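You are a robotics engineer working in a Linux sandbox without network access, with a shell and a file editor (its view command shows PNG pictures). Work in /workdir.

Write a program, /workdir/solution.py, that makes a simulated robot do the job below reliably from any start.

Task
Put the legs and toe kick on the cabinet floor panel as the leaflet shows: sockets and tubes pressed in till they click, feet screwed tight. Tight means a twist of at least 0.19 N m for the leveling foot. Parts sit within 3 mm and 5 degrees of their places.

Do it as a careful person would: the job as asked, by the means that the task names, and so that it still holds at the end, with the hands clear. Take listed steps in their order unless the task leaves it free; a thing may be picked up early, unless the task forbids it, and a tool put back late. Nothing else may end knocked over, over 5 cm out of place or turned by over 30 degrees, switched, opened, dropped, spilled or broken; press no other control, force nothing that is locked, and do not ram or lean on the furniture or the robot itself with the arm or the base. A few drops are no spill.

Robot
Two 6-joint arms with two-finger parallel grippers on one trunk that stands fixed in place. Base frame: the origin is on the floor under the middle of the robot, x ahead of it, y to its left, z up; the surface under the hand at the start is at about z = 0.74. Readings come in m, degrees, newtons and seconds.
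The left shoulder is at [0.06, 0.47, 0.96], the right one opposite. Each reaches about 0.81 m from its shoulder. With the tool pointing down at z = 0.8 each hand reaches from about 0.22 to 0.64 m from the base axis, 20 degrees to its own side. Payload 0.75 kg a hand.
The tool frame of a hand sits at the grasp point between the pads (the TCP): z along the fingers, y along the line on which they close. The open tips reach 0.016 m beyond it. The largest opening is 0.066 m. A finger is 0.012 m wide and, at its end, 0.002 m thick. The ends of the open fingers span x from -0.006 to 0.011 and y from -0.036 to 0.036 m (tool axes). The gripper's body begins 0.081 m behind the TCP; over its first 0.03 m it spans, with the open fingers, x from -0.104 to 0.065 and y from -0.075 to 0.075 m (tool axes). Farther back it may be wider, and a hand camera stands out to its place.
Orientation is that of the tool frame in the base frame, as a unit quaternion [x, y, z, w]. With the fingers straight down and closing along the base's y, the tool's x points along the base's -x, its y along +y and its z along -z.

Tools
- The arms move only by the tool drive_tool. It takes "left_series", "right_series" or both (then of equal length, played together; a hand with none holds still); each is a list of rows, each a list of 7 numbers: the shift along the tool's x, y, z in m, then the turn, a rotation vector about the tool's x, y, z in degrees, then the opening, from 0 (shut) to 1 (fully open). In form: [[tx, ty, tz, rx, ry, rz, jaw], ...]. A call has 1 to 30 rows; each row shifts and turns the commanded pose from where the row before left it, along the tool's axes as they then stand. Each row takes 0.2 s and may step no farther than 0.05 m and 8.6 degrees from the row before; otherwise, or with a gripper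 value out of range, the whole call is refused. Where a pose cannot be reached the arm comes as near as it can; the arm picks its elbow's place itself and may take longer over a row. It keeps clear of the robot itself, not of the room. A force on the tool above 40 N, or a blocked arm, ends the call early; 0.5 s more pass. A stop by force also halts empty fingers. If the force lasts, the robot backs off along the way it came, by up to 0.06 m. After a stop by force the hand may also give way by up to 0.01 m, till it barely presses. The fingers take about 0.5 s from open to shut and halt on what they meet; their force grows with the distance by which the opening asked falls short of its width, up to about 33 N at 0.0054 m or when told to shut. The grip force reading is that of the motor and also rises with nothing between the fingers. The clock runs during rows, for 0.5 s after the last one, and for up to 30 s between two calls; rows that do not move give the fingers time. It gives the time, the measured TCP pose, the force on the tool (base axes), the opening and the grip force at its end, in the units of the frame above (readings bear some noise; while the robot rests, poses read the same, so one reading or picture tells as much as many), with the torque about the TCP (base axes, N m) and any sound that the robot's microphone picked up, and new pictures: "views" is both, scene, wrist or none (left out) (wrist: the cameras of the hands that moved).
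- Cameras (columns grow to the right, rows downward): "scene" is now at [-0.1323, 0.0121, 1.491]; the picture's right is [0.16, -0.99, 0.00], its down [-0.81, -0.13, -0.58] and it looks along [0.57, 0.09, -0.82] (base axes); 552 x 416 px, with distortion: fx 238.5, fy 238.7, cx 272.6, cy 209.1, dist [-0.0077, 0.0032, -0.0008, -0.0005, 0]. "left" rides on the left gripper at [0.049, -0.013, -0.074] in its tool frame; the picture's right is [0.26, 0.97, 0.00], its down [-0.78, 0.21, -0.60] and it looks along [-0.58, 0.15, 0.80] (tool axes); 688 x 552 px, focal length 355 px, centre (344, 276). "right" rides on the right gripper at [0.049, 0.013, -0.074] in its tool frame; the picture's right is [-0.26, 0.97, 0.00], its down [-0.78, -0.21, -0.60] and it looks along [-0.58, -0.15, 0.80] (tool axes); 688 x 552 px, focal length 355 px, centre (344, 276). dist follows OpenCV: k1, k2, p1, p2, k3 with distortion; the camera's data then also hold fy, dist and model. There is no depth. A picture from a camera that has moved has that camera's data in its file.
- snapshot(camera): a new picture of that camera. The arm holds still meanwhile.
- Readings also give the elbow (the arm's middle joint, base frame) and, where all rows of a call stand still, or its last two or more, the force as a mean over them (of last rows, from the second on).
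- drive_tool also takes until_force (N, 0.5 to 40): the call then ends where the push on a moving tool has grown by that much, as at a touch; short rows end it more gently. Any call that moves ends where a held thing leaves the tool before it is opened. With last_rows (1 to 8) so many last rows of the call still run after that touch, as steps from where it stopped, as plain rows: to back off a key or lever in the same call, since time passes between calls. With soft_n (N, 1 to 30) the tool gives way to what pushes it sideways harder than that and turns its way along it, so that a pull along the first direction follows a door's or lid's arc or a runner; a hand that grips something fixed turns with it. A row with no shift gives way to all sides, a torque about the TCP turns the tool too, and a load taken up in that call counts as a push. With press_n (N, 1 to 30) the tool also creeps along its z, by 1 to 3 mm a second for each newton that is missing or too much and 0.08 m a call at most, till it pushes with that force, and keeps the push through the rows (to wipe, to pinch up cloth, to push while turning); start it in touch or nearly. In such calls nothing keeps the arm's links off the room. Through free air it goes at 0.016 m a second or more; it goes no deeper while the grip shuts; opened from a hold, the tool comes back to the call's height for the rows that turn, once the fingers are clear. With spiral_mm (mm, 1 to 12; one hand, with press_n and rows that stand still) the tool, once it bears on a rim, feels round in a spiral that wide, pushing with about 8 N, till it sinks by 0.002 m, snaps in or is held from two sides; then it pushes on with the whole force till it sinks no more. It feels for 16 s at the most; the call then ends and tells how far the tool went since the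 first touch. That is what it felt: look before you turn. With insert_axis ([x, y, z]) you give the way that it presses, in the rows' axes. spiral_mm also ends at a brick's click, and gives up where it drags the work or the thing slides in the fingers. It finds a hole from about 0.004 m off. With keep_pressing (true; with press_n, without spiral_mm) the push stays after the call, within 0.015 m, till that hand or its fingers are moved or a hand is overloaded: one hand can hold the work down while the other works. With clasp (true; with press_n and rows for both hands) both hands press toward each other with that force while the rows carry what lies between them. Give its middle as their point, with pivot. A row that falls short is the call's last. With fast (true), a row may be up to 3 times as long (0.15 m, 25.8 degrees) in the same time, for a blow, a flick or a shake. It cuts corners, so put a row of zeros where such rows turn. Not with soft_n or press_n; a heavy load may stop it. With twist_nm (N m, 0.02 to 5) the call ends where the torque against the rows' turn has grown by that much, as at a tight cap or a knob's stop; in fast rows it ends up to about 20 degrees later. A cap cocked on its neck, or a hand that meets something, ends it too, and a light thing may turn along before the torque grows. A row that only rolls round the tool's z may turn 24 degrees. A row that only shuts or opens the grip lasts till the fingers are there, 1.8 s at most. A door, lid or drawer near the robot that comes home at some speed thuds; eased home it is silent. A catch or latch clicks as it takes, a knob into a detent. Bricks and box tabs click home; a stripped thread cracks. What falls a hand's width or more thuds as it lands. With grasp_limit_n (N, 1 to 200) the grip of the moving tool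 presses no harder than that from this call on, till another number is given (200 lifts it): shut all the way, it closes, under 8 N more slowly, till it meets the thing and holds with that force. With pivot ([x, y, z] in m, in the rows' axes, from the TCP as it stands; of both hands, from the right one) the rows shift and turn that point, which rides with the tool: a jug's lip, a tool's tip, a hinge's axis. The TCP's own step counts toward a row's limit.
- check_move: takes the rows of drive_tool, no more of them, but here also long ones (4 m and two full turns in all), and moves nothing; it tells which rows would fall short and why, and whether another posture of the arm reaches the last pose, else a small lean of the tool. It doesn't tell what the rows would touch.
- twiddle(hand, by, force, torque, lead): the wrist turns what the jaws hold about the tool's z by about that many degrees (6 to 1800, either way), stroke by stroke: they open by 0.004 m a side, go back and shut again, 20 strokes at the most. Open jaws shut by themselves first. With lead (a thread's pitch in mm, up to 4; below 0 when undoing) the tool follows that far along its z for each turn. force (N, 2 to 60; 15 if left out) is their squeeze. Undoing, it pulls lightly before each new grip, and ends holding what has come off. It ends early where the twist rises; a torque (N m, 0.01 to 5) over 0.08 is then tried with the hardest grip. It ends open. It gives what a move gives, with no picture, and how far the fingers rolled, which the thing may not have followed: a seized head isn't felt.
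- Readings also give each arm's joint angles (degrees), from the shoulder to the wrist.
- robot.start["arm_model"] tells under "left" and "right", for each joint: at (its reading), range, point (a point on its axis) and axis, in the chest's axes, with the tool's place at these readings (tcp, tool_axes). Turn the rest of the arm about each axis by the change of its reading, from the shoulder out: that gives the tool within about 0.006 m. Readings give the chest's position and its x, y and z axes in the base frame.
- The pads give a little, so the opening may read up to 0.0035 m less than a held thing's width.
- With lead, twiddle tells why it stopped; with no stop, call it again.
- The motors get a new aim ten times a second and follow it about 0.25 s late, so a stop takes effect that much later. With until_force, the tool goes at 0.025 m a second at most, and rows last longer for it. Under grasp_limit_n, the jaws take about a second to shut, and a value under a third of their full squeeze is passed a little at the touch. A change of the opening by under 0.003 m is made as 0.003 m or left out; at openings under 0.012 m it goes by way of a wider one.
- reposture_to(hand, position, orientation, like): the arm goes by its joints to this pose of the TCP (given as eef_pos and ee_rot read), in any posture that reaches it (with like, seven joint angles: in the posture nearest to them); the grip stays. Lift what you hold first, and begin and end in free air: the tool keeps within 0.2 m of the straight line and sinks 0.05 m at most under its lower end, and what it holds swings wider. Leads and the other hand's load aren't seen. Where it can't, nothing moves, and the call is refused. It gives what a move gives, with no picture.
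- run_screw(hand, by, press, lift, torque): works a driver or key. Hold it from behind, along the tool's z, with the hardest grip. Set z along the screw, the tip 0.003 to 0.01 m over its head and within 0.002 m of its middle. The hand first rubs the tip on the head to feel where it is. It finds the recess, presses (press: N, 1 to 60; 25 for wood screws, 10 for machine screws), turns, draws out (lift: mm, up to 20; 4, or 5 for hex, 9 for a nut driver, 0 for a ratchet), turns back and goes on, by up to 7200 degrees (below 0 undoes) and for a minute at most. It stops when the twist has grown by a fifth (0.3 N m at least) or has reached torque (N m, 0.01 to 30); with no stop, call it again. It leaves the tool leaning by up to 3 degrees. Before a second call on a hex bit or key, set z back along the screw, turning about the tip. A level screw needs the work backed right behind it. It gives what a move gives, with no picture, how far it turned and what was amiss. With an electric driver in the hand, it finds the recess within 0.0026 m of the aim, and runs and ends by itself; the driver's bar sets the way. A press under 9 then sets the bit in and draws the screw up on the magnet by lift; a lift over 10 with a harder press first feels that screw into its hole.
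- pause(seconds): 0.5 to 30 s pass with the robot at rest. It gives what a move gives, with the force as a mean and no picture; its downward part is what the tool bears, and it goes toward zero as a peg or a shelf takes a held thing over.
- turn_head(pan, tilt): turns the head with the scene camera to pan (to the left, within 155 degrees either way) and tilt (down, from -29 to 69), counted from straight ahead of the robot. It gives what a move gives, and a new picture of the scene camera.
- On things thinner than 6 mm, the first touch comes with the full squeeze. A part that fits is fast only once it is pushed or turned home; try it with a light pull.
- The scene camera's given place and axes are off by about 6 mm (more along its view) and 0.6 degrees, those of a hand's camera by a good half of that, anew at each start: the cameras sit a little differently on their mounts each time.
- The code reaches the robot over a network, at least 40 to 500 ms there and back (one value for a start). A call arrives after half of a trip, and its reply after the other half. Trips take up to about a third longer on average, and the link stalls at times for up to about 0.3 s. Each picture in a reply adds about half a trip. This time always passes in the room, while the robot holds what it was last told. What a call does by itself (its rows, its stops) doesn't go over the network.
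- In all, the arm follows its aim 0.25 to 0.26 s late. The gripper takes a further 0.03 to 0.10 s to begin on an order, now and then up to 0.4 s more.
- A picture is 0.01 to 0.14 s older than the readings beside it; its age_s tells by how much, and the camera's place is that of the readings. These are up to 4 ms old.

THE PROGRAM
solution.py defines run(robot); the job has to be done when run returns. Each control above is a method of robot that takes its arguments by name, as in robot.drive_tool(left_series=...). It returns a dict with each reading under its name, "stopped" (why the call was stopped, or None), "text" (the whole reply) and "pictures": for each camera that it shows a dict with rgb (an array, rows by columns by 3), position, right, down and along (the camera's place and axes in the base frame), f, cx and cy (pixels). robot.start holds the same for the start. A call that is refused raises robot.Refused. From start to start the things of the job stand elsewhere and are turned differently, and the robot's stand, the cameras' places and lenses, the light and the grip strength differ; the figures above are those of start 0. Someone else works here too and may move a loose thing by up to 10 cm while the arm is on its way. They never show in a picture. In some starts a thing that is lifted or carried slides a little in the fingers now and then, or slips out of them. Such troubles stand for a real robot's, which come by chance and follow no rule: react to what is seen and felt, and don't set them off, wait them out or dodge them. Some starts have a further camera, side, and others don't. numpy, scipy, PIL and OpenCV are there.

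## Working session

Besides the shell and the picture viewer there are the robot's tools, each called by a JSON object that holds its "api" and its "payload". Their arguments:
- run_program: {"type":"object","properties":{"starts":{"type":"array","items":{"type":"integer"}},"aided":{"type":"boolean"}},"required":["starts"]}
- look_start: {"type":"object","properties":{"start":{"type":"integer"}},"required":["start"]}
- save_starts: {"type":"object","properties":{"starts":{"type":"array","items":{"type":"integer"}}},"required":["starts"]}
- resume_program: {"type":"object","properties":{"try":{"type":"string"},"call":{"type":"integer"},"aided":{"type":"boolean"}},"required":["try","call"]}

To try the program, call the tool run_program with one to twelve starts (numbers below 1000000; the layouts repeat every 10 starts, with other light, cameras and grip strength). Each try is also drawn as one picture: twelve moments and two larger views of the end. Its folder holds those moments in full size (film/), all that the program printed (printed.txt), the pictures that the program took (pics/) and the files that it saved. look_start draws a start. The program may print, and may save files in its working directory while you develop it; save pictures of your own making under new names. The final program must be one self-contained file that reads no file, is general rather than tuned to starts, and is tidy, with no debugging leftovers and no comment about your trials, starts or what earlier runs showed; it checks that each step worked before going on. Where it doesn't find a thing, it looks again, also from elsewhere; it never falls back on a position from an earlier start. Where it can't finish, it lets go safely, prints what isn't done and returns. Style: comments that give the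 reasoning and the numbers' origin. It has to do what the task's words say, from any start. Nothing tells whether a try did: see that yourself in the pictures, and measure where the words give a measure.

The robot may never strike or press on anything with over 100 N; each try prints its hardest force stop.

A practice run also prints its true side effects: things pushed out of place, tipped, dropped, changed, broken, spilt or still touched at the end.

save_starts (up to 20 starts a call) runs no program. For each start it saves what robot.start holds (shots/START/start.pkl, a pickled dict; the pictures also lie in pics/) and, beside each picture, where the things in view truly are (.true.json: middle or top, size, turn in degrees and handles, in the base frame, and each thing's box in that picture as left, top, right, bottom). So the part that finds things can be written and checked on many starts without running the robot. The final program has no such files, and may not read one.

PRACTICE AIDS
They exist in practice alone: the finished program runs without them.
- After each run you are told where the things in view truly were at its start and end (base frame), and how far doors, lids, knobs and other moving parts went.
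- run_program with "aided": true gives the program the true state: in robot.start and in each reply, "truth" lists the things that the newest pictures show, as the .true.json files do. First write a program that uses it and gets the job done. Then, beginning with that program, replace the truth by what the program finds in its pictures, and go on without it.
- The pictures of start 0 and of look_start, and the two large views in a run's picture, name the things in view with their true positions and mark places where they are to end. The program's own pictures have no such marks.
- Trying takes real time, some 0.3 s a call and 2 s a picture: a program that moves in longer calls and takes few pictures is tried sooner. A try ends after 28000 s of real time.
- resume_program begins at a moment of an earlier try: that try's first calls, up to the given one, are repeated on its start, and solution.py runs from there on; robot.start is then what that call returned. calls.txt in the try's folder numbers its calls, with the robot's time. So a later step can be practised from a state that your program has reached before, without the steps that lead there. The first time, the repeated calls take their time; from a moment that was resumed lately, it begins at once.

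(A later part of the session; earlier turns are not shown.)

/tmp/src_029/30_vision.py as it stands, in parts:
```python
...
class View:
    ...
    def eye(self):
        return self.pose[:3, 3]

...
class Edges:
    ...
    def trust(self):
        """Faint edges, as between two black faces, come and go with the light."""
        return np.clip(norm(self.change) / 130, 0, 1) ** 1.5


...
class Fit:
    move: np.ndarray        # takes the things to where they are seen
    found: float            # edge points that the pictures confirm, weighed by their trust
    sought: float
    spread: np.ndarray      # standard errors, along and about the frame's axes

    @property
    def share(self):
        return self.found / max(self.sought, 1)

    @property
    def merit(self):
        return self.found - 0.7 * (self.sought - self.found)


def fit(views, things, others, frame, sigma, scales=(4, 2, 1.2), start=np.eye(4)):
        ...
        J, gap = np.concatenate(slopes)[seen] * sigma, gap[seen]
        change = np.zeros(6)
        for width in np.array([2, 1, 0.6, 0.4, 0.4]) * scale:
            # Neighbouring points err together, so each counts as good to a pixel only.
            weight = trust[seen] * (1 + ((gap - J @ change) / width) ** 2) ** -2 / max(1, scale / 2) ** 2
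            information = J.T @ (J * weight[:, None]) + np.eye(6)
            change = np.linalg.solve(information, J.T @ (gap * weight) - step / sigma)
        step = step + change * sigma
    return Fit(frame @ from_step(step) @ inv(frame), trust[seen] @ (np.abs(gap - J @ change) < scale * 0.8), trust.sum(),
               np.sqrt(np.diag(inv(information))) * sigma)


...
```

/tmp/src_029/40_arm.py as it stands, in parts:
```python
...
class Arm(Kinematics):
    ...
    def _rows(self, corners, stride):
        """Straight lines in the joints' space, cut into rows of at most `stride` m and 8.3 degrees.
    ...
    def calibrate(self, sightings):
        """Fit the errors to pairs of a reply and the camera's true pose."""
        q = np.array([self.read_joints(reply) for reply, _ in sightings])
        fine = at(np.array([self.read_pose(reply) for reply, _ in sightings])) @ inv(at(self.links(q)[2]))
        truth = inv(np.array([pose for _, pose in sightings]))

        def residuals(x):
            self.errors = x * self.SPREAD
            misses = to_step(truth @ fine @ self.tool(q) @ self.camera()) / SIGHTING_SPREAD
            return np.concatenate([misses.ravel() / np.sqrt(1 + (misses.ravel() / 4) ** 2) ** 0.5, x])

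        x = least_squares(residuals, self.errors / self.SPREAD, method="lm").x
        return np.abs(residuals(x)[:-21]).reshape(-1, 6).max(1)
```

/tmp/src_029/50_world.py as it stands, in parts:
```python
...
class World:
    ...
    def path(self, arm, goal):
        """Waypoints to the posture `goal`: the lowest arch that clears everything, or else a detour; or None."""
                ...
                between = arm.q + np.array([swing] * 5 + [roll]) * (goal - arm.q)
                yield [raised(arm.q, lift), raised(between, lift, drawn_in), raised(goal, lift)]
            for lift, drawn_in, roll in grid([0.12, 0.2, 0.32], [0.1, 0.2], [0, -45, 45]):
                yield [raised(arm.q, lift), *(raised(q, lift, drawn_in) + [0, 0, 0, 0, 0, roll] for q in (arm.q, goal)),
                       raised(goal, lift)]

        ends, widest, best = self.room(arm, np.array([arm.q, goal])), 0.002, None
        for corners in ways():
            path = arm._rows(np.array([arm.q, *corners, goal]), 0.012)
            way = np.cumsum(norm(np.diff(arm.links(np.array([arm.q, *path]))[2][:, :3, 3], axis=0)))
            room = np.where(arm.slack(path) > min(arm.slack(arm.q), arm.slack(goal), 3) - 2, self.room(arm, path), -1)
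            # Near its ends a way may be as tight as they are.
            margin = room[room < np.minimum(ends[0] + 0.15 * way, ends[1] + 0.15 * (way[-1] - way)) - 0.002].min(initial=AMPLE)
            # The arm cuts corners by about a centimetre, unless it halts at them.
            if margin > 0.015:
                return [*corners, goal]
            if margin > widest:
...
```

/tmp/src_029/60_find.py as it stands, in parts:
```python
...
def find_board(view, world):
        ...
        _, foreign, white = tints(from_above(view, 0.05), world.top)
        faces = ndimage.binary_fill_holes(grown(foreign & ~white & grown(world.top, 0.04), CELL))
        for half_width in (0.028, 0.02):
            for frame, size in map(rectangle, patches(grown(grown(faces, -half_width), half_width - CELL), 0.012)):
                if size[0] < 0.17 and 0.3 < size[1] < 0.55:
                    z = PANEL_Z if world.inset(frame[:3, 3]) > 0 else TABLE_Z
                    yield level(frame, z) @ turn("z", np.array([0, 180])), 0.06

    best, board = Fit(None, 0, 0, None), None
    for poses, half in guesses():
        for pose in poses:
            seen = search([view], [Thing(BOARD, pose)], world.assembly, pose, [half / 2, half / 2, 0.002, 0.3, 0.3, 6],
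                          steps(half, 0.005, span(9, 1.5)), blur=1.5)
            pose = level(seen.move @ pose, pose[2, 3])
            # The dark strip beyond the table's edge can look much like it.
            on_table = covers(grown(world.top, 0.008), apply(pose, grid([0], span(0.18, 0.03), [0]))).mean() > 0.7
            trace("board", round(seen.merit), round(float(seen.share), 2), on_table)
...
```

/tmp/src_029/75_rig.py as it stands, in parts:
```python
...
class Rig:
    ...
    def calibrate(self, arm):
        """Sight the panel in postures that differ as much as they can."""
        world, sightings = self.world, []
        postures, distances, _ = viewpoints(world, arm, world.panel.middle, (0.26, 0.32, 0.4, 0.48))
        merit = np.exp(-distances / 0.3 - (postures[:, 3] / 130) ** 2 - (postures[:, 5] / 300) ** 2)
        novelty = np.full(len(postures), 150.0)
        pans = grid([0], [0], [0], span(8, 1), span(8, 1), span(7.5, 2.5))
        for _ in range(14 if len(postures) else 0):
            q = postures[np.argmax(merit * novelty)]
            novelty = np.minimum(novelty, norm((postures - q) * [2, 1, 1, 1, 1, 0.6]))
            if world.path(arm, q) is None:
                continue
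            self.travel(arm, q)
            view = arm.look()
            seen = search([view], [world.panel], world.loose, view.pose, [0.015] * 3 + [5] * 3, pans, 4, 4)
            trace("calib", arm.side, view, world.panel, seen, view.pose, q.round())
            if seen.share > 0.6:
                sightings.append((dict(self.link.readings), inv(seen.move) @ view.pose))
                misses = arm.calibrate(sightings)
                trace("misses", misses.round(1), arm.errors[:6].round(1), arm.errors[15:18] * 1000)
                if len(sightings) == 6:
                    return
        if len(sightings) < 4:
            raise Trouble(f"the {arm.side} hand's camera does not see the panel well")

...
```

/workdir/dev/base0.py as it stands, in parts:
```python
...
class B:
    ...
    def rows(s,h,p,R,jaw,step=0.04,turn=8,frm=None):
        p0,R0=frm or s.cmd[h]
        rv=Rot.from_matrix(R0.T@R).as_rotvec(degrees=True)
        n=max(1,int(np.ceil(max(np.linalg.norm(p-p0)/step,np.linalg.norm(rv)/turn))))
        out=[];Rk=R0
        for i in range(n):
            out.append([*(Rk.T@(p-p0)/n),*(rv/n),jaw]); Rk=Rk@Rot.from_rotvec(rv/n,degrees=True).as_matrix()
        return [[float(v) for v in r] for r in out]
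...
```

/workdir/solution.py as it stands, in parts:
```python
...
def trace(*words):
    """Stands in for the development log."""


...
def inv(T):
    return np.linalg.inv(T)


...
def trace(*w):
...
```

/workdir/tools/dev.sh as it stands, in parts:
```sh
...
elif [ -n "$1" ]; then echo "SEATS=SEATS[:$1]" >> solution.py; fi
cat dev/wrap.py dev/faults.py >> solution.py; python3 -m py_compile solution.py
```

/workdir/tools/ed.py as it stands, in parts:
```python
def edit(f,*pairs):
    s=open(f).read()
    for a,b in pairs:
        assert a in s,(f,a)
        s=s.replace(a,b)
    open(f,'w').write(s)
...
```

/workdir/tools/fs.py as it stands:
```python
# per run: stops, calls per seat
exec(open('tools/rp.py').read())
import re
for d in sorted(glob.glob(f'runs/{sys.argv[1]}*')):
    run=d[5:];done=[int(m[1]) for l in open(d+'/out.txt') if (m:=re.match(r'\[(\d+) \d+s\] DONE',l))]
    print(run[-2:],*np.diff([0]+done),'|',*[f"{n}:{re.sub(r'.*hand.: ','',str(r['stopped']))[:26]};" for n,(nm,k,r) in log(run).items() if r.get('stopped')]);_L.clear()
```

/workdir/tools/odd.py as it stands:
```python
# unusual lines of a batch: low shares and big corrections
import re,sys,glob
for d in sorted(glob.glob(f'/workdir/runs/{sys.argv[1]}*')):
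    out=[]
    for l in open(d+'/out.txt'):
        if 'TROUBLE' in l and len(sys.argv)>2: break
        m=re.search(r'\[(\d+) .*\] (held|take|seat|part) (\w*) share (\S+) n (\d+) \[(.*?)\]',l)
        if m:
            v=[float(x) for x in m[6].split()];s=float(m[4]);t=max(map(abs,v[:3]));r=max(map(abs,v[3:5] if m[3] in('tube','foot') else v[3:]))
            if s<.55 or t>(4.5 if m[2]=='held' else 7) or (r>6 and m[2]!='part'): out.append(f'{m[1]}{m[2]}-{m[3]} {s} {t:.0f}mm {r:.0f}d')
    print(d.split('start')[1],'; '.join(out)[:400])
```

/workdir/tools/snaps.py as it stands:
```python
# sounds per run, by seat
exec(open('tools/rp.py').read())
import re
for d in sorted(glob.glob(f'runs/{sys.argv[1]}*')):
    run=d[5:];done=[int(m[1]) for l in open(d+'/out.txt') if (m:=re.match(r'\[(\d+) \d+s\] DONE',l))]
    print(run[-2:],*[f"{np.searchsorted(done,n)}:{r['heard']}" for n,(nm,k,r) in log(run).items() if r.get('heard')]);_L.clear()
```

```bash
cd /workdir && cat > src/00_head.py <<'EOF'
"""Fit the legs and the toe kick to a cabinet's floor panel, in the leaflet's order.

The leaflet: press four sockets into the panel and a tube into each till they
click, slip a clip over each front tube, screw a foot into each tube, and lower
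the toe kick so that its pockets take the clips' tongues.

Every thing is modelled as a few blocks and rings, and is found by fitting the
model's edges to pictures. The panel's hole pattern also serves to calibrate the
arms, whose readings are off by degrees. Each part is looked at before it is
taken, in the fingers, and in its seat; a step that has not worked is planned
anew from a fresh look at the table.
"""
EOF
python3 - <<'EOF'
import sys;sys.path.insert(0,'tools')
from ed import *
edit('src/30_vision.py',("    spread: np.ndarray      # standard errors, along and about the frame's axes\n",""),
 ("""trust[seen] @ (np.abs(gap - J @ change) < scale * 0.8), trust.sum(),
               np.sqrt(np.diag(inv(information))) * sigma)""","""trust[seen] @ (np.abs(gap - J @ change) < scale * 0.8), trust.sum())"""))
edit('src/60_find.py',("Fit(None, 0, 0, None)","Fit(np.eye(4), 0, 0)"))
edit('src/40_arm.py',("_rows(","rows("),
 ("""        x = least_squares(residuals, self.errors / self.SPREAD, method="lm").x
        return np.abs(residuals(x)[:-21]).reshape(-1, 6).max(1)""",
  """        self.errors = least_squares(residuals, self.errors / self.SPREAD, method="lm").x * self.SPREAD"""))
edit('src/50_world.py',("arm._rows(","arm.rows("))
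edit('dev/faults.py',("arm._rows(","arm.rows("))
edit('src/75_rig.py',("misses = arm.calibrate(sightings)","arm.calibrate(sightings)"),('trace("misses", misses.round(1), ','trace("errors", '))
EOF
grep -n "def rows" -A22 src/40_arm.py | grep -n "rows" 
cat > tools/build.py <<'EOF'
"""src/*.py without the development lines -> solution.py"""
import ast,glob,re,sys,symtable
s=''.join(open(f).read() for f in sorted(glob.glob('/workdir/src/[0-9]*.py')))
L=s.split('\n');drop=set()
for n in ast.walk(ast.parse(s)):
    if isinstance(n,ast.Expr) and isinstance(n.value,ast.Call) and getattr(n.value.func,'id','') in('trace','checkpoint'): drop|=set(range(n.lineno-1,n.end_lineno))
    if isinstance(n,ast.FunctionDef) and n.name=='trace': drop|=set(range(n.lineno-1,n.end_lineno+2))
s='\n'.join(l for i,l in enumerate(L) if i not in drop)
t=ast.parse(s)
# lint: unused names
loads={n.id for n in ast.walk(t) if isinstance(n,ast.Name) and isinstance(n.ctx,ast.Load)}|{n.attr for n in ast.walk(t) if isinstance(n,ast.Attribute) and isinstance(n.ctx,ast.Load)}
for n in ast.walk(t):
    if isinstance(n,(ast.FunctionDef,ast.ClassDef)) and n.name not in loads and n.name!='run' and not n.name.startswith('__'): print('unused def',n.name)
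    if isinstance(n,ast.alias) and (n.asname or n.name) not in loads: print('unused import',n.name)
    if isinstance(n,ast.Attribute) and isinstance(n.ctx,ast.Store) and n.attr not in loads: print('unused attr',n.attr)
    if isinstance(n,(ast.FunctionDef,ast.Module)):
        ld={x.id for x in ast.walk(n) if isinstance(x,ast.Name) and isinstance(x.ctx,ast.Load)}
        st={x.id for x in ast.walk(n) if isinstance(x,ast.Name) and isinstance(x.ctx,ast.Store)}|({a.arg for a in n.args.args} if isinstance(n,ast.FunctionDef) else set())
        for v in st-ld-{'_','self'}-(loads if isinstance(n,ast.Module) else set()): print('unused var',getattr(n,'name','module'),v)
import builtins
def undefined(tab,G):
    for y in tab.get_symbols():
        if y.is_global() and y.is_referenced() and y.get_name() not in G and not hasattr(builtins,y.get_name()): print('UNDEFINED',tab.get_name(),y.get_name())
    for c in tab.get_children(): undefined(c,G)
top=symtable.symtable(s,'s','exec');undefined(top,{y.get_name() for y in top.get_symbols() if y.is_assigned() or y.is_imported() or y.is_namespace()})
open(sys.argv[1] if len(sys.argv)>1 else '/workdir/solution.py','w').write(s)
print(len(s.split('\n')),'lines; longest',max(map(len,s.split('\n'))),'; over 130:',sum(len(l)>130 for l in s.split('\n')))
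EOF
python3 tools/build.py /tmp/final.py && head -32 /tmp/final.py | tail -20
```

```text
1:119:    def rows(self, corners, stride):
2:120-        """Straight lines in the joints' space, cut into rows of at most `stride` m and 8.3 degrees.
14:132-            rows = np.cumsum([0, *np.max([norm(steps[:, :3]) / longest, norm(steps[:, 3:]) / 8.3, bends], 0) + 1e-9])
15:133-            path += list(a + np.interp(np.linspace(0, rows[-1], int(rows[-1]) + 2)[1:], rows, shares)[:, None] * (b - a))
unused var edges eye
2424 lines; longest 136 ; over 130: 4
from dataclasses import dataclass, replace
from functools import lru_cache, reduce

import cv2
import numpy as np
from scipy import ndimage
from scipy.optimize import least_squares
from scipy.spatial import cKDTree
from scipy.spatial.transform import Rotation

MM = 0.001
UP = np.array([0.0, 0.0, 1.0])
TABLE_Z = 0.74
TABLE_EDGE = 0.22       # about where it begins, in x


# ---------------------------------------------------------------------------
# Poses: 4 x 4 matrices, or stacks of them. Lengths in m, angles in degrees.
# ---------------------------------------------------------------------------
```

```bash
cd /workdir && sed -i 's/def rows(/def subdivide(/; s/self\.rows(/self.subdivide(/g' src/40_arm.py && sed -i 's/arm\.rows(/arm.subdivide(/' src/50_world.py dev/faults.py && grep -n "subdivide" src/*.py | cut -c1-170 && tools/dev.sh && grep -c "SEATS=SEATS\[:[0-9]" solution.py; df -h /workdir | tail -1
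```

```text
src/40_arm.py:119:    def subdivide(self, corners, stride):
src/40_arm.py:154:        return self.command(self.subdivide(np.array(commands), stride), **options)
src/40_arm.py:216:        return self.command([*self.subdivide(np.array([self._commanded(), targets[0]]), 0.006), *targets[1:]], rest=rest)
src/50_world.py:135:            path = arm.subdivide(np.array([arm.q, *corners, goal]), 0.012)
0
/dev/vda        252G  5.8G   76G   8% /
```

{"api": "run_program", "payload": {"starts": [80,81,82,83,84,85,86,87,88,89], "aided": true}}

```text
start 80: the program ran to its end; ended at 1966 s after 1027 calls; force stops 0; side effects: none; picture: runs/030_start80/film.png
truly, at the start (base frame, m): cabinet floor panel middle [0.362, 0.261, 0.749], turned -87.0 degrees; toe kick clip middle [0.559, 0.536, 0.757], turned 7.0 degrees; toe kick clip middle [0.522, 0.626, 0.757], turned 150.0 degrees; toe kick board middle [0.54, 0.238, 0.789], turned -92.0 degrees; leg socket middle [0.41, 0.617, 0.759], turned 141.0 degrees; leg tube middle [0.46, -0.125, 0.755], turned 24.0 degrees; leveling foot middle [0.285, -0.077, 0.757], turned -24.0 degrees; leg socket middle [0.478, 0.515, 0.759], turned -111.0 degrees; leg tube middle [0.378, -0.062, 0.755], turned 160.0 degrees; leveling foot middle [0.295, -0.193, 0.757], turned -67.0 degrees; leg socket middle [0.294, 0.515, 0.759], turned -70.0 degrees; leg tube middle [0.618, 0.068, 0.755], turned -102.0 degrees; leveling foot middle [0.67, 0.21, 0.757], turned 82.0 degrees; leg socket middle [0.299, 0.673, 0.759], turned -129.0 degrees; leg tube middle [0.628, -0.092, 0.755], turned 179.0 degrees; leveling foot middle [0.283, 0.008, 0.757], turned -122.0 degrees
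truly, at the end (base frame, m): cabinet floor panel middle [0.357, 0.263, 0.749], turned -88.0 degrees; toe kick clip middle [0.289, 0.125, 0.803], turned -88.0 degrees; toe kick board middle [0.249, 0.256, 0.807], turned -88.0 degrees; leg socket middle [0.444, 0.131, 0.766], turned 92.0 degrees; leg tube middle [0.434, 0.401, 0.806], turned 138.0 degrees; leveling foot middle [0.434, 0.401, 0.845], turned 39.0 degrees; leg socket middle [0.296, 0.125, 0.766], turned -178.0 degrees; leg tube middle [0.444, 0.131, 0.806], turned 123.0 degrees; leveling foot middle [0.296, 0.125, 0.845], turned -139.0 degrees; leg tube middle [0.296, 0.125, 0.806], turned -43.0 degrees; leveling foot middle [0.286, 0.395, 0.845], turned -76.0 degrees; leg socket middle [0.434, 0.401, 0.766], turned -178.0 degrees; leg tube middle [0.286, 0.395, 0.806], turned -106.0 degrees; leveling foot middle [0.444, 0.131, 0.845], turned -120.0 degrees
The legs and the toe kick are on.

start 81: the program ran to its end; ended at 2594 s after 1344 calls; force stops 0; side effects: none; picture: runs/030_start81/film.png
truly, at the start (base frame, m): cabinet floor panel middle [0.425, 0.2, 0.749], turned -90.0 degrees; toe kick clip middle [0.309, 0.465, 0.757], turned -108.0 degrees; toe kick clip middle [0.41, 0.454, 0.757], turned -57.0 degrees; toe kick board middle [0.642, 0.173, 0.789], turned -100.0 degrees; leg socket middle [0.445, 0.597, 0.759], turned 78.0 degrees; leg tube middle [0.324, -0.242, 0.755], turned -22.0 degrees; leveling foot middle [0.537, -0.167, 0.757], turned -157.0 degrees; leg socket middle [0.296, 0.552, 0.759], turned -86.0 degrees; leg tube middle [0.335, -0.078, 0.755], turned 76.0 degrees; leveling foot middle [0.407, -0.239, 0.757], turned 152.0 degrees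; leg socket middle [0.56, 0.485, 0.759], turned 61.0 degrees; leg tube middle [0.425, -0.141, 0.755], turned -96.0 degrees; leveling foot middle [0.533, -0.077, 0.757], turned 31.0 degrees; leg socket middle [0.325, 0.688, 0.759], turned 153.0 degrees; leg tube middle [0.57, -0.279, 0.755], turned -113.0 degrees; leveling foot middle [0.639, -0.138, 0.757], turned -89.0 degrees
truly, at the end (base frame, m): cabinet floor panel middle [0.419, 0.204, 0.749], turned -90.0 degrees; toe kick board middle [0.312, 0.203, 0.807], turned -90.0 degrees; leg tube middle [0.353, 0.34, 0.806], turned -150.0 degrees; leveling foot middle [0.501, 0.069, 0.845], turned 158.0 degrees; leg tube middle [0.501, 0.339, 0.806], turned -144.0 degrees; leveling foot middle [0.501, 0.339, 0.845], turned -163.0 degrees; leg socket middle [0.501, 0.069, 0.766], turned 0.0 degrees; leg tube middle [0.353, 0.07, 0.806], turned -165.0 degrees; leveling foot middle [0.353, 0.07, 0.845], turned 46.0 degrees; leg socket middle [0.501, 0.339, 0.766], turned 90.0 degrees; leg tube middle [0.501, 0.069, 0.806], turned 120.0 degrees; leveling foot middle [0.353, 0.34, 0.845], turned 47.0 degrees
While fitting the socket at the front left: the socket is not where it was
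The legs and the toe kick are on.

start 82: the program ran to its end; ended at 2098 s after 1303 calls; force stops 0; side effects: none; picture: runs/030_start82/film.png
truly, at the start (base frame, m): cabinet floor panel middle [0.416, 0.133, 0.749], turned -92.0 degrees; toe kick clip middle [0.385, 0.479, 0.757], turned -2.0 degrees; toe kick clip middle [0.434, 0.601, 0.757], turned -79.0 degrees; toe kick board middle [0.613, 0.223, 0.789], turned -84.0 degrees; leg socket middle [0.322, 0.388, 0.759], turned -13.0 degrees; leg tube middle [0.675, -0.247, 0.755], turned -21.0 degrees; leveling foot middle [0.412, -0.125, 0.757], turned -76.0 degrees; leg socket middle [0.299, 0.483, 0.759], turned 61.0 degrees; leg tube middle [0.599, -0.349, 0.755], turned -107.0 degrees; leveling foot middle [0.634, -0.142, 0.757], turned 113.0 degrees; leg socket middle [0.477, 0.469, 0.759], turned 83.0 degrees; leg tube middle [0.636, -0.047, 0.755], turned -104.0 degrees; leveling foot middle [0.545, -0.162, 0.757], turned -128.0 degrees; leg socket middle [0.561, 0.485, 0.759], turned 168.0 degrees; leg tube middle [0.467, -0.268, 0.755], turned 58.0 degrees; leveling foot middle [0.311, -0.202, 0.757], turned -27.0 degrees
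truly, at the end (base frame, m): cabinet floor panel middle [0.411, 0.132, 0.749], turned -93.0 degrees; toe kick board middle [0.304, 0.138, 0.807], turned -93.0 degrees; leg tube middle [0.338, 0.001, 0.806], turned 164.0 degrees; leveling foot middle [0.5, 0.263, 0.845], turned -34.0 degrees; leg tube middle [0.5, 0.263, 0.806], turned -152.0 degrees; leveling foot middle [0.352, 0.271, 0.845], turned 140.0 degrees; leg socket middle [0.5, 0.263, 0.766], turned 87.0 degrees; leg tube middle [0.352, 0.271, 0.806], turned 147.0 degrees; leveling foot middle [0.486, -0.007, 0.845], turned -116.0 degrees; leg socket middle [0.486, -0.007, 0.767], turned 177.0 degrees; leg tube middle [0.486, -0.007, 0.806], turned 177.0 degrees; leveling foot middle [0.338, 0.001, 0.845], turned -11.0 degrees
While fitting the tube at the front left: stopped in row 3 (right hand): the held thing left the tool; the commanded pose is now the measured one
The legs and the toe kick are on.

start 83: the program ran to its end; ended at 1843 s after 968 calls; force stops 0; side effects: none; picture: runs/030_start83/film.png
truly, at the start (base frame, m): cabinet floor panel middle [0.405, 0.228, 0.749], turned -91.0 degrees; toe kick clip middle [0.587, 0.63, 0.757], turned -155.0 degrees; toe kick clip middle [0.587, 0.463, 0.757], turned -3.0 degrees; toe kick board middle [0.635, 0.148, 0.789], turned -98.0 degrees; leg socket middle [0.333, 0.524, 0.759], turned -90.0 degrees; leg tube middle [0.387, -0.009, 0.755], turned 85.0 degrees; leveling foot middle [0.534, -0.025, 0.757], turned 161.0 degrees; leg socket middle [0.293, 0.653, 0.759], turned -78.0 degrees; leg tube middle [0.312, -0.285, 0.755], turned 59.0 degrees; leveling foot middle [0.352, -0.109, 0.757], turned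 -99.0 degrees; leg socket middle [0.429, 0.504, 0.759], turned -153.0 degrees; leg tube middle [0.466, -0.126, 0.755], turned -178.0 degrees; leveling foot middle [0.623, -0.118, 0.757], turned -153.0 degrees; leg socket middle [0.42, 0.593, 0.759], turned -107.0 degrees; leg tube middle [0.445, -0.251, 0.755], turned 69.0 degrees; leveling foot middle [0.614, -0.238, 0.757], turned 110.0 degrees
truly, at the end (base frame, m): cabinet floor panel middle [0.401, 0.229, 0.749], turned -91.0 degrees; toe kick board middle [0.294, 0.23, 0.807], turned -91.0 degrees; leg tube middle [0.338, 0.365, 0.806], turned -135.0 degrees; leveling foot middle [0.333, 0.095, 0.845], turned 174.0 degrees; leg tube middle [0.481, 0.092, 0.806], turned 163.0 degrees; leveling foot middle [0.481, 0.092, 0.845], turned -85.0 degrees; leg socket middle [0.486, 0.362, 0.766], turned 179.0 degrees; leg tube middle [0.333, 0.095, 0.806], turned -172.0 degrees; leveling foot middle [0.338, 0.365, 0.845], turned -37.0 degrees; leg socket middle [0.481, 0.092, 0.766], turned 179.0 degrees; leg tube middle [0.486, 0.362, 0.806], turned 164.0 degrees; leveling foot middle [0.486, 0.362, 0.845], turned -145.0 degrees
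The legs and the toe kick are on.

start 84: the program ran to its end; ended at 1729 s after 1102 calls; force stops 0; side effects: none; picture: runs/030_start84/film.png
truly, at the start (base frame, m): cabinet floor panel middle [0.419, 0.224, 0.749], turned -91.0 degrees; toe kick clip middle [0.584, 0.487, 0.757], turned 70.0 degrees; toe kick clip middle [0.476, 0.654, 0.757], turned -71.0 degrees; toe kick board middle [0.659, 0.174, 0.789], turned 88.0 degrees; leg socket middle [0.294, 0.499, 0.759], turned 173.0 degrees; leg tube middle [0.317, -0.077, 0.755], turned 1.0 degrees; leveling foot middle [0.438, -0.028, 0.757], turned 90.0 degrees; leg socket middle [0.385, 0.468, 0.759], turned 170.0 degrees; leg tube middle [0.567, -0.157, 0.755], turned 52.0 degrees; leveling foot middle [0.375, -0.191, 0.757], turned -173.0 degrees; leg socket middle [0.492, 0.5, 0.759], turned 173.0 degrees; leg tube middle [0.398, -0.106, 0.755], turned 71.0 degrees; leveling foot middle [0.574, -0.244, 0.757], turned -3.0 degrees; leg socket middle [0.367, 0.686, 0.759], turned 164.0 degrees; leg tube middle [0.391, -0.293, 0.755], turned -84.0 degrees; leveling foot middle [0.673, -0.181, 0.757], turned 78.0 degrees
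truly, at the end (base frame, m): cabinet floor panel middle [0.414, 0.227, 0.749], turned -91.0 degrees; toe kick clip middle [0.337, 0.093, 0.803], turned -91.0 degrees; toe kick board middle [0.306, 0.227, 0.807], turned -91.0 degrees; leg tube middle [0.5, 0.36, 0.806], turned 164.0 degrees; leveling foot middle [0.493, 0.09, 0.845], turned 88.0 degrees; leg socket middle [0.5, 0.36, 0.766], turned 179.0 degrees; leg tube middle [0.352, 0.364, 0.806], turned -136.0 degrees; leveling foot middle [0.5, 0.36, 0.845], turned -129.0 degrees; leg socket middle [0.493, 0.09, 0.766], turned 89.0 degrees; leg tube middle [0.493, 0.09, 0.806], turned 119.0 degrees; leveling foot middle [0.345, 0.094, 0.845], turned 26.0 degrees; leg socket middle [0.345, 0.094, 0.766], turned 89.0 degrees; leg tube middle [0.345, 0.094, 0.806], turned -59.0 degrees; leveling foot middle [0.352, 0.364, 0.845], turned -157.0 degrees
The legs and the toe kick are on.

start 85: the program ran to its end; ended at 2202 s after 1246 calls; force stops 0; side effects: none; picture: runs/030_start85/film.png
truly, at the start (base frame, m): cabinet floor panel middle [0.425, 0.1, 0.749], turned -90.0 degrees; toe kick clip middle [0.679, 0.095, 0.757], turned 115.0 degrees; toe kick clip middle [0.505, 0.495, 0.757], turned -78.0 degrees; toe kick board middle [0.601, 0.1, 0.789], turned -90.0 degrees; leg socket middle [0.406, 0.459, 0.759], turned -68.0 degrees; leg tube middle [0.462, -0.247, 0.755], turned -152.0 degrees; leveling foot middle [0.553, -0.201, 0.757], turned -149.0 degrees; leg socket middle [0.328, 0.37, 0.759], turned -160.0 degrees; leg tube middle [0.351, -0.124, 0.755], turned 80.0 degrees; leveling foot middle [0.656, -0.146, 0.757], turned -42.0 degrees; leg socket middle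 [0.393, 0.608, 0.759], turned 96.0 degrees; leg tube middle [0.355, -0.179, 0.755], turned -111.0 degrees; leveling foot middle [0.331, -0.25, 0.757], turned -71.0 degrees; leg socket middle [0.538, 0.415, 0.759], turned 1.0 degrees; leg tube middle [0.351, -0.337, 0.755], turned 103.0 degrees; leveling foot middle [0.513, -0.375, 0.757], turned 39.0 degrees
truly, at the end (base frame, m): cabinet floor panel middle [0.418, 0.103, 0.749], turned -90.0 degrees; toe kick board middle [0.31, 0.102, 0.807], turned -90.0 degrees; leg socket middle [0.5, 0.238, 0.766], turned -90.0 degrees; leg tube middle [0.5, -0.032, 0.806], turned 179.0 degrees; leveling foot middle [0.5, -0.032, 0.845], turned -148.0 degrees; leg tube middle [0.352, -0.032, 0.806], turned -30.0 degrees; leveling foot middle [0.352, 0.238, 0.845], turned -13.0 degrees; leg tube middle [0.352, 0.238, 0.806], turned 106.0 degrees; leveling foot middle [0.352, -0.032, 0.845], turned -56.0 degrees; leg socket middle [0.5, -0.032, 0.766], turned -90.0 degrees; leg tube middle [0.5, 0.238, 0.806], turned 134.0 degrees; leveling foot middle [0.5, 0.238, 0.845], turned 37.0 degrees
While fitting the clip at the front right: the clip is not where it was
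The legs and the toe kick are on.

start 86: the program ran to its end; ended at 2075 s after 1274 calls; force stops 0; side effects: none; picture: runs/030_start86/film.png
truly, at the start (base frame, m): cabinet floor panel middle [0.421, 0.152, 0.749], turned -90.0 degrees; toe kick clip middle [0.557, 0.438, 0.757], turned -74.0 degrees; toe kick clip middle [0.505, 0.579, 0.757], turned 149.0 degrees; toe kick board middle [0.651, 0.099, 0.789], turned 105.0 degrees; leg socket middle [0.333, 0.639, 0.759], turned -50.0 degrees; leg tube middle [0.531, -0.299, 0.755], turned -68.0 degrees; leveling foot middle [0.519, -0.093, 0.757], turned 87.0 degrees; leg socket middle [0.314, 0.436, 0.759], turned -130.0 degrees; leg tube middle [0.38, -0.198, 0.755], turned 87.0 degrees; leveling foot middle [0.405, -0.103, 0.757], turned 130.0 degrees; leg socket middle [0.443, 0.417, 0.759], turned -60.0 degrees; leg tube middle [0.333, -0.282, 0.755], turned 124.0 degrees; leveling foot middle [0.579, -0.177, 0.757], turned 161.0 degrees; leg socket middle [0.413, 0.536, 0.759], turned -50.0 degrees; leg tube middle [0.409, -0.282, 0.755], turned -41.0 degrees; leveling foot middle [0.48, -0.218, 0.757], turned -121.0 degrees
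truly, at the end (base frame, m): cabinet floor panel middle [0.414, 0.157, 0.749], turned -89.0 degrees; toe kick board middle [0.307, 0.154, 0.807], turned -89.0 degrees; leg tube middle [0.495, 0.293, 0.806], turned 151.0 degrees; leveling foot middle [0.347, 0.291, 0.845], turned 103.0 degrees; leg socket middle [0.347, 0.291, 0.766], turned -179.0 degrees; leg tube middle [0.498, 0.023, 0.806], turned -176.0 degrees; leveling foot middle [0.495, 0.293, 0.845], turned 161.0 degrees; leg socket middle [0.498, 0.023, 0.766], turned 1.0 degrees; leg tube middle [0.35, 0.021, 0.806], turned -135.0 degrees; leveling foot middle [0.498, 0.023, 0.845], turned 147.0 degrees; leg socket middle [0.495, 0.293, 0.766], turned -89.0 degrees; leg tube middle [0.347, 0.291, 0.806], turned -164.0 degrees; leveling foot middle [0.35, 0.021, 0.845], turned -86.0 degrees
The legs and the toe kick are on.

start 87: the program ran to its end; ended at 2301 s after 1282 calls; force stops 0; side effects: none; picture: runs/030_start87/film.png
truly, at the start (base frame, m): cabinet floor panel middle [0.425, 0.2, 0.749], turned -90.0 degrees; toe kick clip middle [0.61, 0.52, 0.757], turned 58.0 degrees; toe kick clip middle [0.516, 0.547, 0.757], turned 170.0 degrees; toe kick board middle [0.691, 0.175, 0.789], turned -88.0 degrees; leg socket middle [0.329, 0.517, 0.759], turned -111.0 degrees; leg tube middle [0.389, -0.041, 0.755], turned 137.0 degrees; leveling foot middle [0.5, -0.035, 0.757], turned 89.0 degrees; leg socket middle [0.419, 0.536, 0.759], turned 160.0 degrees; leg tube middle [0.521, -0.127, 0.755], turned 158.0 degrees; leveling foot middle [0.366, -0.238, 0.757], turned -143.0 degrees; leg socket middle [0.658, 0.601, 0.759], turned 92.0 degrees; leg tube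 middle [0.62, 0.054, 0.755], turned -120.0 degrees; leveling foot middle [0.493, -0.291, 0.757], turned -84.0 degrees; leg socket middle [0.454, 0.656, 0.759], turned 33.0 degrees; leg tube middle [0.334, -0.147, 0.755], turned 131.0 degrees; leveling foot middle [0.669, -0.175, 0.757], turned 119.0 degrees
truly, at the end (base frame, m): cabinet floor panel middle [0.422, 0.201, 0.749], turned -90.0 degrees; toe kick board middle [0.315, 0.201, 0.807], turned -90.0 degrees; leg socket middle [0.356, 0.066, 0.766], turned 180.0 degrees; leg tube middle [0.356, 0.066, 0.806], turned 122.0 degrees; leveling foot middle [0.504, 0.066, 0.845], turned 63.0 degrees; leg socket middle [0.504, 0.336, 0.766], turned 90.0 degrees; leg tube middle [0.356, 0.336, 0.806], turned -144.0 degrees; leveling foot middle [0.356, 0.066, 0.845], turned -174.0 degrees; leg tube middle [0.504, 0.066, 0.806], turned -74.0 degrees; leveling foot middle [0.504, 0.336, 0.845], turned -39.0 degrees; leg socket middle [0.504, 0.066, 0.766], turned 0.0 degrees; leg tube middle [0.504, 0.336, 0.806], turned -147.0 degrees; leveling foot middle [0.356, 0.336, 0.845], turned -88.0 degrees
While fitting the socket at the rear right: the socket is not where it was
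The legs and the toe kick are on.

start 88: the program ran to its end; ended at 2079 s after 1046 calls; force stops 0; side effects: none; picture: runs/030_start88/film.png
truly, at the start (base frame, m): cabinet floor panel middle [0.356, 0.166, 0.749], turned -92.0 degrees; toe kick clip middle [0.516, 0.488, 0.757], turned 120.0 degrees; toe kick clip middle [0.254, 0.49, 0.757], turned 86.0 degrees; toe kick board middle [0.54, 0.154, 0.789], turned -89.0 degrees; leg socket middle [0.312, 0.412, 0.759], turned -110.0 degrees; leg tube middle [0.576, -0.173, 0.755], turned -143.0 degrees; leveling foot middle [0.459, -0.167, 0.757], turned -66.0 degrees; leg socket middle [0.359, 0.526, 0.759], turned 109.0 degrees; leg tube middle [0.449, -0.072, 0.755], turned -107.0 degrees; leveling foot middle [0.285, -0.135, 0.757], turned 11.0 degrees; leg socket middle [0.407, 0.412, 0.759], turned 111.0 degrees; leg tube middle [0.664, 0.066, 0.755], turned 133.0 degrees; leveling foot middle [0.3, -0.298, 0.757], turned -117.0 degrees; leg socket middle [0.487, 0.572, 0.759], turned 107.0 degrees; leg tube middle [0.515, -0.268, 0.755], turned 96.0 degrees; leveling foot middle [0.51, -0.34, 0.757], turned 158.0 degrees
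truly, at the end (base frame, m): cabinet floor panel middle [0.354, 0.165, 0.749], turned -92.0 degrees; toe kick clip middle [0.276, 0.033, 0.803], turned -92.0 degrees; toe kick board middle [0.247, 0.169, 0.807], turned -92.0 degrees; leg tube middle [0.283, 0.033, 0.806], turned -123.0 degrees; leveling foot middle [0.431, 0.027, 0.845], turned -68.0 degrees; leg socket middle [0.441, 0.297, 0.766], turned 178.0 degrees; leg tube middle [0.431, 0.027, 0.806], turned -168.0 degrees; leveling foot middle [0.441, 0.297, 0.845], turned 69.0 degrees; leg tube middle [0.293, 0.303, 0.806], turned -93.0 degrees; leveling foot middle [0.293, 0.303, 0.845], turned -118.0 degrees; leg socket middle [0.431, 0.027, 0.766], turned 88.0 degrees; leg tube middle [0.441, 0.297, 0.806], turned -32.0 degrees; leveling foot middle [0.283, 0.033, 0.845], turned -160.0 degrees
While fitting the socket at the rear left: the socket is not where it was
The legs and the toe kick are on.

start 89: the program ran to its end; ended at 1683 s after 1086 calls; force stops 1, the hardest at 48 N; side effects: none; picture: runs/030_start89/film.png
truly, at the start (base frame, m): cabinet floor panel middle [0.357, 0.359, 0.749], turned -89.0 degrees; toe kick clip middle [0.568, 0.667, 0.757], turned 0.0 degrees; toe kick clip middle [0.373, 0.682, 0.757], turned -22.0 degrees; toe kick board middle [0.53, 0.251, 0.789], turned -90.0 degrees; leg socket middle [0.469, 0.697, 0.759], turned -83.0 degrees; leg tube middle [0.324, 0.039, 0.755], turned 46.0 degrees; leveling foot middle [0.445, -0.067, 0.757], turned 15.0 degrees; leg socket middle [0.257, 0.727, 0.759], turned -57.0 degrees; leg tube middle [0.669, 0.045, 0.755], turned 80.0 degrees; leveling foot middle [0.627, 0.126, 0.757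], turned 165.0 degrees; leg socket middle [0.433, 0.799, 0.759], turned 70.0 degrees; leg tube middle [0.576, -0.033, 0.755], turned -91.0 degrees; leveling foot middle [0.644, 0.329, 0.757], turned -57.0 degrees; leg socket middle [0.483, 0.615, 0.759], turned 85.0 degrees; leg tube middle [0.43, 0.107, 0.755], turned -101.0 degrees; leveling foot middle [0.56, -0.136, 0.757], turned 1.0 degrees
truly, at the end (base frame, m): cabinet floor panel middle [0.351, 0.36, 0.749], turned -89.0 degrees; toe kick board middle [0.244, 0.357, 0.807], turned -89.0 degrees; leg socket middle [0.43, 0.496, 0.766], turned -89.0 degrees; leg tube middle [0.43, 0.496, 0.806], turned -134.0 degrees; leveling foot middle [0.43, 0.496, 0.845], turned -119.0 degrees; leg tube middle [0.283, 0.494, 0.806], turned -162.0 degrees; leveling foot middle [0.287, 0.224, 0.845], turned -13.0 degrees; leg socket middle [0.435, 0.226, 0.766], turned 1.0 degrees; leg tube middle [0.287, 0.224, 0.806], turned -148.0 degrees; leveling foot middle [0.435, 0.226, 0.845], turned -71.0 degrees; leg tube middle [0.435, 0.226, 0.806], turned 150.0 degrees; leveling foot middle [0.283, 0.494, 0.845], turned 92.0 degrees
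The legs and the toe kick are on.
```

```bash
cd /workdir && python3 tools/fs.py 030 | cut -c1-220 | head -40; cat tools/o.sh; grep -c "" runs/030_start80/out.txt
```

```text
80 82 41 22 39 40 38 25 38 22 25 140 143 159 176 35 |
81 73 22 23 30 24 40 24 39 23 22 405 162 254 167 34 |
82 82 22 22 24 23 40 38 70 24 22 360 151 214 167 42 | 272:the held thing left the to; 531:the held thing left the to;
83 81 21 21 27 25 36 38 36 21 22 139 140 129 175 55 |
84 82 22 21 23 22 41 39 40 23 24 221 146 193 158 45 |
85 87 22 38 40 40 37 36 39 32 47 312 138 176 165 35 |
86 74 22 23 24 38 38 40 39 48 22 332 189 179 170 34 |
87 95 51 24 22 37 39 51 39 23 22 346 168 166 160 37 |
88 89 29 23 24 49 38 40 41 23 21 205 130 151 146 35 |
89 106 20 25 44 52 39 41 37 24 24 172 123 125 219 33 | 191:the force on the tool pass;
#!/bin/bash
# compact log of run $1 from call $2 to $3
f=$(ls -d /workdir/runs/$1* | head -1)/out.txt
grep -v -E "calib|misses|identify|ends|checkpoint|true \(|^ |^Tr|^Dur" $f | awk -v a=${2:-0} -v b=${3:-99999} '{n=substr($1,2)+0; if ($1 !~ /^\[/ || (n>=a && n<=b)) print}' | sed -E 's/  +/ /g; s/\[ /[/g; s/ \]/]/g; s/ share / /; s/ None$//' | cut -c1-170 | uniq
757
```

```bash
cd /workdir && python3 tools/snaps.py 030 | cut -c1-200 | head -24; python3 tools/odd.py 030 | cut -c1-200 | head -50
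```

```text
80 0:snap 1:snap 2:snap 3:snap 4:snap 5:snap 6:snap 7:snap
81 0:snap 1:snap 2:snap 3:snap 4:snap 5:snap 6:snap 7:snap
82 0:snap 1:snap 2:snap 3:snap 4:snap 5:snap 6:snap 7:snap
83 0:snap 1:snap 2:snap 3:snap 4:snap 5:snap 6:snap 7:snap
84 0:snap 1:snap 2:snap 3:snap 4:snap 5:snap 6:snap 7:snap
85 0:snap 1:snap 2:snap 3:snap 4:snap 5:snap 6:snap 7:snap
86 0:snap 1:snap 2:snap 3:snap 4:snap 5:snap 6:snap 7:snap
87 0:snap 1:snap 2:snap 3:snap 4:snap 5:snap 6:snap 7:snap
88 0:snap 1:snap 2:snap 3:snap 4:snap 5:snap 6:snap 7:snap
89 0:snap 1:snap 2:snap 3:snap 4:snap 5:snap 6:snap 7:snap
80 
81 120take-socket 0.02 3mm 0d; 1218seat- 0.52 3mm 0d; 1322held-board 1.0 5mm 1d
82 268take-tube 0.93 8mm 0d
83 953held-board 0.98 7mm 0d
84 323held-clip 0.77 1mm 8d; 331held-clip 0.7 2mm 8d
85 341take-clip 0.01 8mm 1d; 355held-clip 0.83 1mm 16d; 365held-clip 0.79 0mm 24d; 395take-clip 0.73 3mm 23d
86 308held-clip 0.9 1mm 24d; 310held-clip 0.9 0mm 8d; 316held-clip 0.8 0mm 8d; 1252held-board 0.91 7mm 2d
87 54take-socket 0.03 6mm 1d; 1259held-board 0.9 7mm 0d
88 91take-socket 0.04 5mm 2d
89 342take-tube 0.79 10mm 0d
```

```bash
cd /workdir && tools/o.sh 030_start89 178 215; echo; tools/o.sh 030_start82 264 300; sed -n 186,194p runs/030_start89/calls.txt | cut -c1-200
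```

```text
[178 329s] seat 0.95 n 342 [0.6 -0.1 -0. 0.1 0. -0.1]
[178 329s] part socket 0.88 n 244 [-0. 0. -0.3 -0. -0.4 0.]
[184 337s] descend [1.3 0.2 0.6 0. 0. 0.] [-1.4 0.2 2.7]
[187 341s] push 12 [0.3038 0.4914 0.7795] [1.2 1.4 18.4]
[188 342s] push 18 [0.3039 0.4914 0.7794] [0.3 2.8 25.8]
[189 344s] push 24 [0.3038 0.4915 0.7792] [1.5 2.5 30.2]
[190 345s] push 30 [0.3035 0.4916 0.7786] [1.2 2. 38.9]
[191 346s] push 36 [0.3033 0.4913 0.779] [-2.4 -1.1 2.9] stopped in row 3 (left hand): the force on the tool passed i
[195 350s] seat 0.95 n 349 [0.2 0. 0.1 0.1 0. 0.1]
[195 350s] part socket 0.85 n 198 [0. 0. -1.1 -0.4 0.6 -0.]
[195 350s] off [-0.3 -0.1 0.4 0.4 0. 0.]
[195 350s] DONE the socket at the front left
[195 350s] == make way board left 10.7 0 [292. 784. 740. 0. 0. 180.]
[197 358s] head 0.93 n 196 [-0.3 -0.1 -0.1 -0. -0. 0.]
[197 358s] held board 0.86 n 47 [0.5 0.1 0. 0. 0. -0.]
[198 358s] take board 0.64 n 197 [-0.1 -0.4 -0.8 0.2 0.2 -0.3]
[200 363s] at grasp [-0.7 -0.5 -0.7 -0.2 -0. -0.1] [-5.9 2.7 1.1]
[201 364s] gripped 0.0156 [-5.3 2.6 1.2]
[204 365s] head 0.93 n 197 [-0.3 -0.1 -0.1 -0. -0. 0.]
[204 365s] held board 0.94 n 62 [-0. 0.9 0.7 -0.5 0.2 0.]
[207 373s] head 0.93 n 195 [-0.3 -0.1 -0.1 -0. -0. -0.]
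[207 373s] held board 0.71 n 34 [0. -0.2 -0.3 0.7 -0.1 0.]
[209 377s] down [-0.8 -0.4 -0.6 -0.1 0.3 0.1] [0.3 0.3 3.4]
[211 380s] == drag tube left 8.9 8.0 [-39. 67. 43. 20. 32. -50.] [-11. 1.9 5.6 4.4 49.9 -9.4]
[214 388s] take tube 0.90 n 160 [2.1 -0.2 -0.7 0. 0.1 -0.]

[264 505s] down [0.3 0.6 0.8 0.2 -0.2 0.2] [-5.4 -1.7 4.4]
[266 508s] == the tube at the front left right 8.3 False 0.0 tilts 40.0 50.0
[268 514s] take tube 0.93 n 157 [8. 7.2 0.3 -0.1 -0.1 -0.2]
[270 518s] at grasp [0.7 0.7 0.4 -0.3 -0.1 0.3] [1.8 0.5 1.9]
[271 519s] gripped 0.0301 [-1.9 -0.8 4.]
[272 521s] TROUBLE stopped in row 3 (right hand): the held thing left the tool; the commanded pose is now the measured one
[277 529s] panel [(77, 0.58), (238, 0.94)]
[277 529s] board 52 1.0 True
[280 534s] tipped [] missing []
[280 534s] == the tube at the front left right 10.7 False 0.0 tilts 30.0 60.0
[282 540s] take tube 0.97 n 197 [0.2 0.8 -0.4 -0.4 -0.4 -0.1]
[284 544s] at grasp [0.3 -0.6 -0.4 0.2 0.2 -0.5] [1.9 -0.3 1.9]
[285 545s] gripped 0.0302 [-2.3 -1.6 3.]
[287 546s] held tube 0.93 n 153 [0. -0.1 -0.4 0.4 -0.2 0.]
[289 552s] held tube 0.96 n 160 [-0. -0. -0.1 -0. 0. 0.]
[291 556s] down [1.8 -2.5 0.1 -0. -0.2 -0.4] [-1.4 -6.8 6.4]
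[293 558s] == the tube at the front left left 0.0 True 0.0 tilts 0.0 0.0
[297 572s] take tube 0.96 n 195 [2.6 -1. 0.3 -0.3 -0.3 -0.]
[300 577s] at grasp [2.4 -0.8 1.4 0.2 0.3 0.4] [1.5 -1.4 -2.7]
186 340.0 s drive_tool
187 341.2 s drive_tool
188 342.4 s drive_tool
189 343.6 s drive_tool
190 344.9 s drive_tool
191 346.0 s drive_tool
192 347.2 s drive_tool
193 348.8 s drive_tool
194 350.0 s drive_tool
```

```bash
cd /workdir && tools/o.sh 030_start89 150 178; grep -c tighten runs/030_start8*/out.txt | tr '\n' ' '; echo; tools/o.sh 030_start81 335 720 | grep -E "==|TROUBLE|DONE|screw|off " | cut -c1-130 | head -40
```

```text
[151 291s] seat 1.00 n 134 [-0.3 0.1 -0.3 -0. 0. -0.]
[151 291s] part socket 0.87 n 199 [-0.4 0. 0.9 0.3 -0.2 -0.]
[151 291s] off [-0.3 0.1 0.9 0.4 0. -0.]
[151 291s] DONE the socket at the front right
[151 291s] == the socket at the front left left 1.5 True 0.0 tilts 10.0 10.0
[153 296s] take socket 0.89 n 173 [0.1 -0. 0. -0. 0. 0.2]
[155 299s] at grasp [-0.8 -1.1 -0.1 0. -0.2 -0.1] [-0.2 1.6 2.2]
[156 301s] gripped 0.0408 [1.3 1.2 7.4]
[158 302s] held socket 0.83 n 222 [-0.3 -0.1 -0.2 -0.3 -0.5 -0.1]
[160 305s] held socket 0.82 n 227 [-0. 0. 0. -0.1 -0. -0.]
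[160 305s] seat 0.93 n 309 [0.3 -0.1 0.2 0.1 -0.1 0.]
[163 309s] over [0.5 -0.4 3.5 0. 0. 0.]
[165 312s] wiggle [-0.1 -0.2 -2. -0.1 0.1 -0.3] [-0.9 -0.1 6.]
[166 313s] wiggle [-0.2 0. -3.1 -0.2 0.1 -0.3] [2.1 0.9 8.5]
[167 317s] wiggle [-0.3 0. -3.5 -0.2 -0. -0.3] [0.2 -0.5 3.7]
[168 318s] wiggle [-0.2 -0.1 -4.5 -0.1 -0.2 -0.4] [2.1 1.3 7.8]
[169 319s] push 12 [0.2982 0.491 0.786] [3.5 1.6 10.6]
[170 320s] push 18 [0.2979 0.4912 0.7848] [2.6 1.5 17.3]
[171 322s] push 24 [0.2983 0.4914 0.7842] [1.7 2.4 22.5]
[172 323s] push 30 [0.2981 0.4913 0.7815] [4. 2.2 21.]
[176 327s] seat 0.95 n 350 [-0.9 0. -0.2 0.1 0.2 -0.]
[176 327s] part socket 0.91 n 173 [-0.4 -0.1 0.2 0. -0.3 0.]
[176 327s] off [-0.2 -0. 1.7 0.3 0. 0.]
[178 329s] seat 0.95 n 342 [0.6 -0.1 -0. 0.1 0. -0.1]
[178 329s] part socket 0.88 n 244 [-0. 0. -0.3 -0. -0.4 0.]
runs/030_start80/out.txt:101 runs/030_start81/out.txt:96 runs/030_start82/out.txt:81 runs/030_start83/out.txt:90 runs/030_start84/out.txt:75 runs/030_start85/out.txt:79 runs/030_start86/out.txt:88 runs/030_start87/out.txt:106 runs/030_start88/out.txt:88 runs/030_start89/out.txt:87 
[340 723s] off [-0.5 -0.5 11.4 0.5 0. -0.]
[340 723s] screw left 18
```

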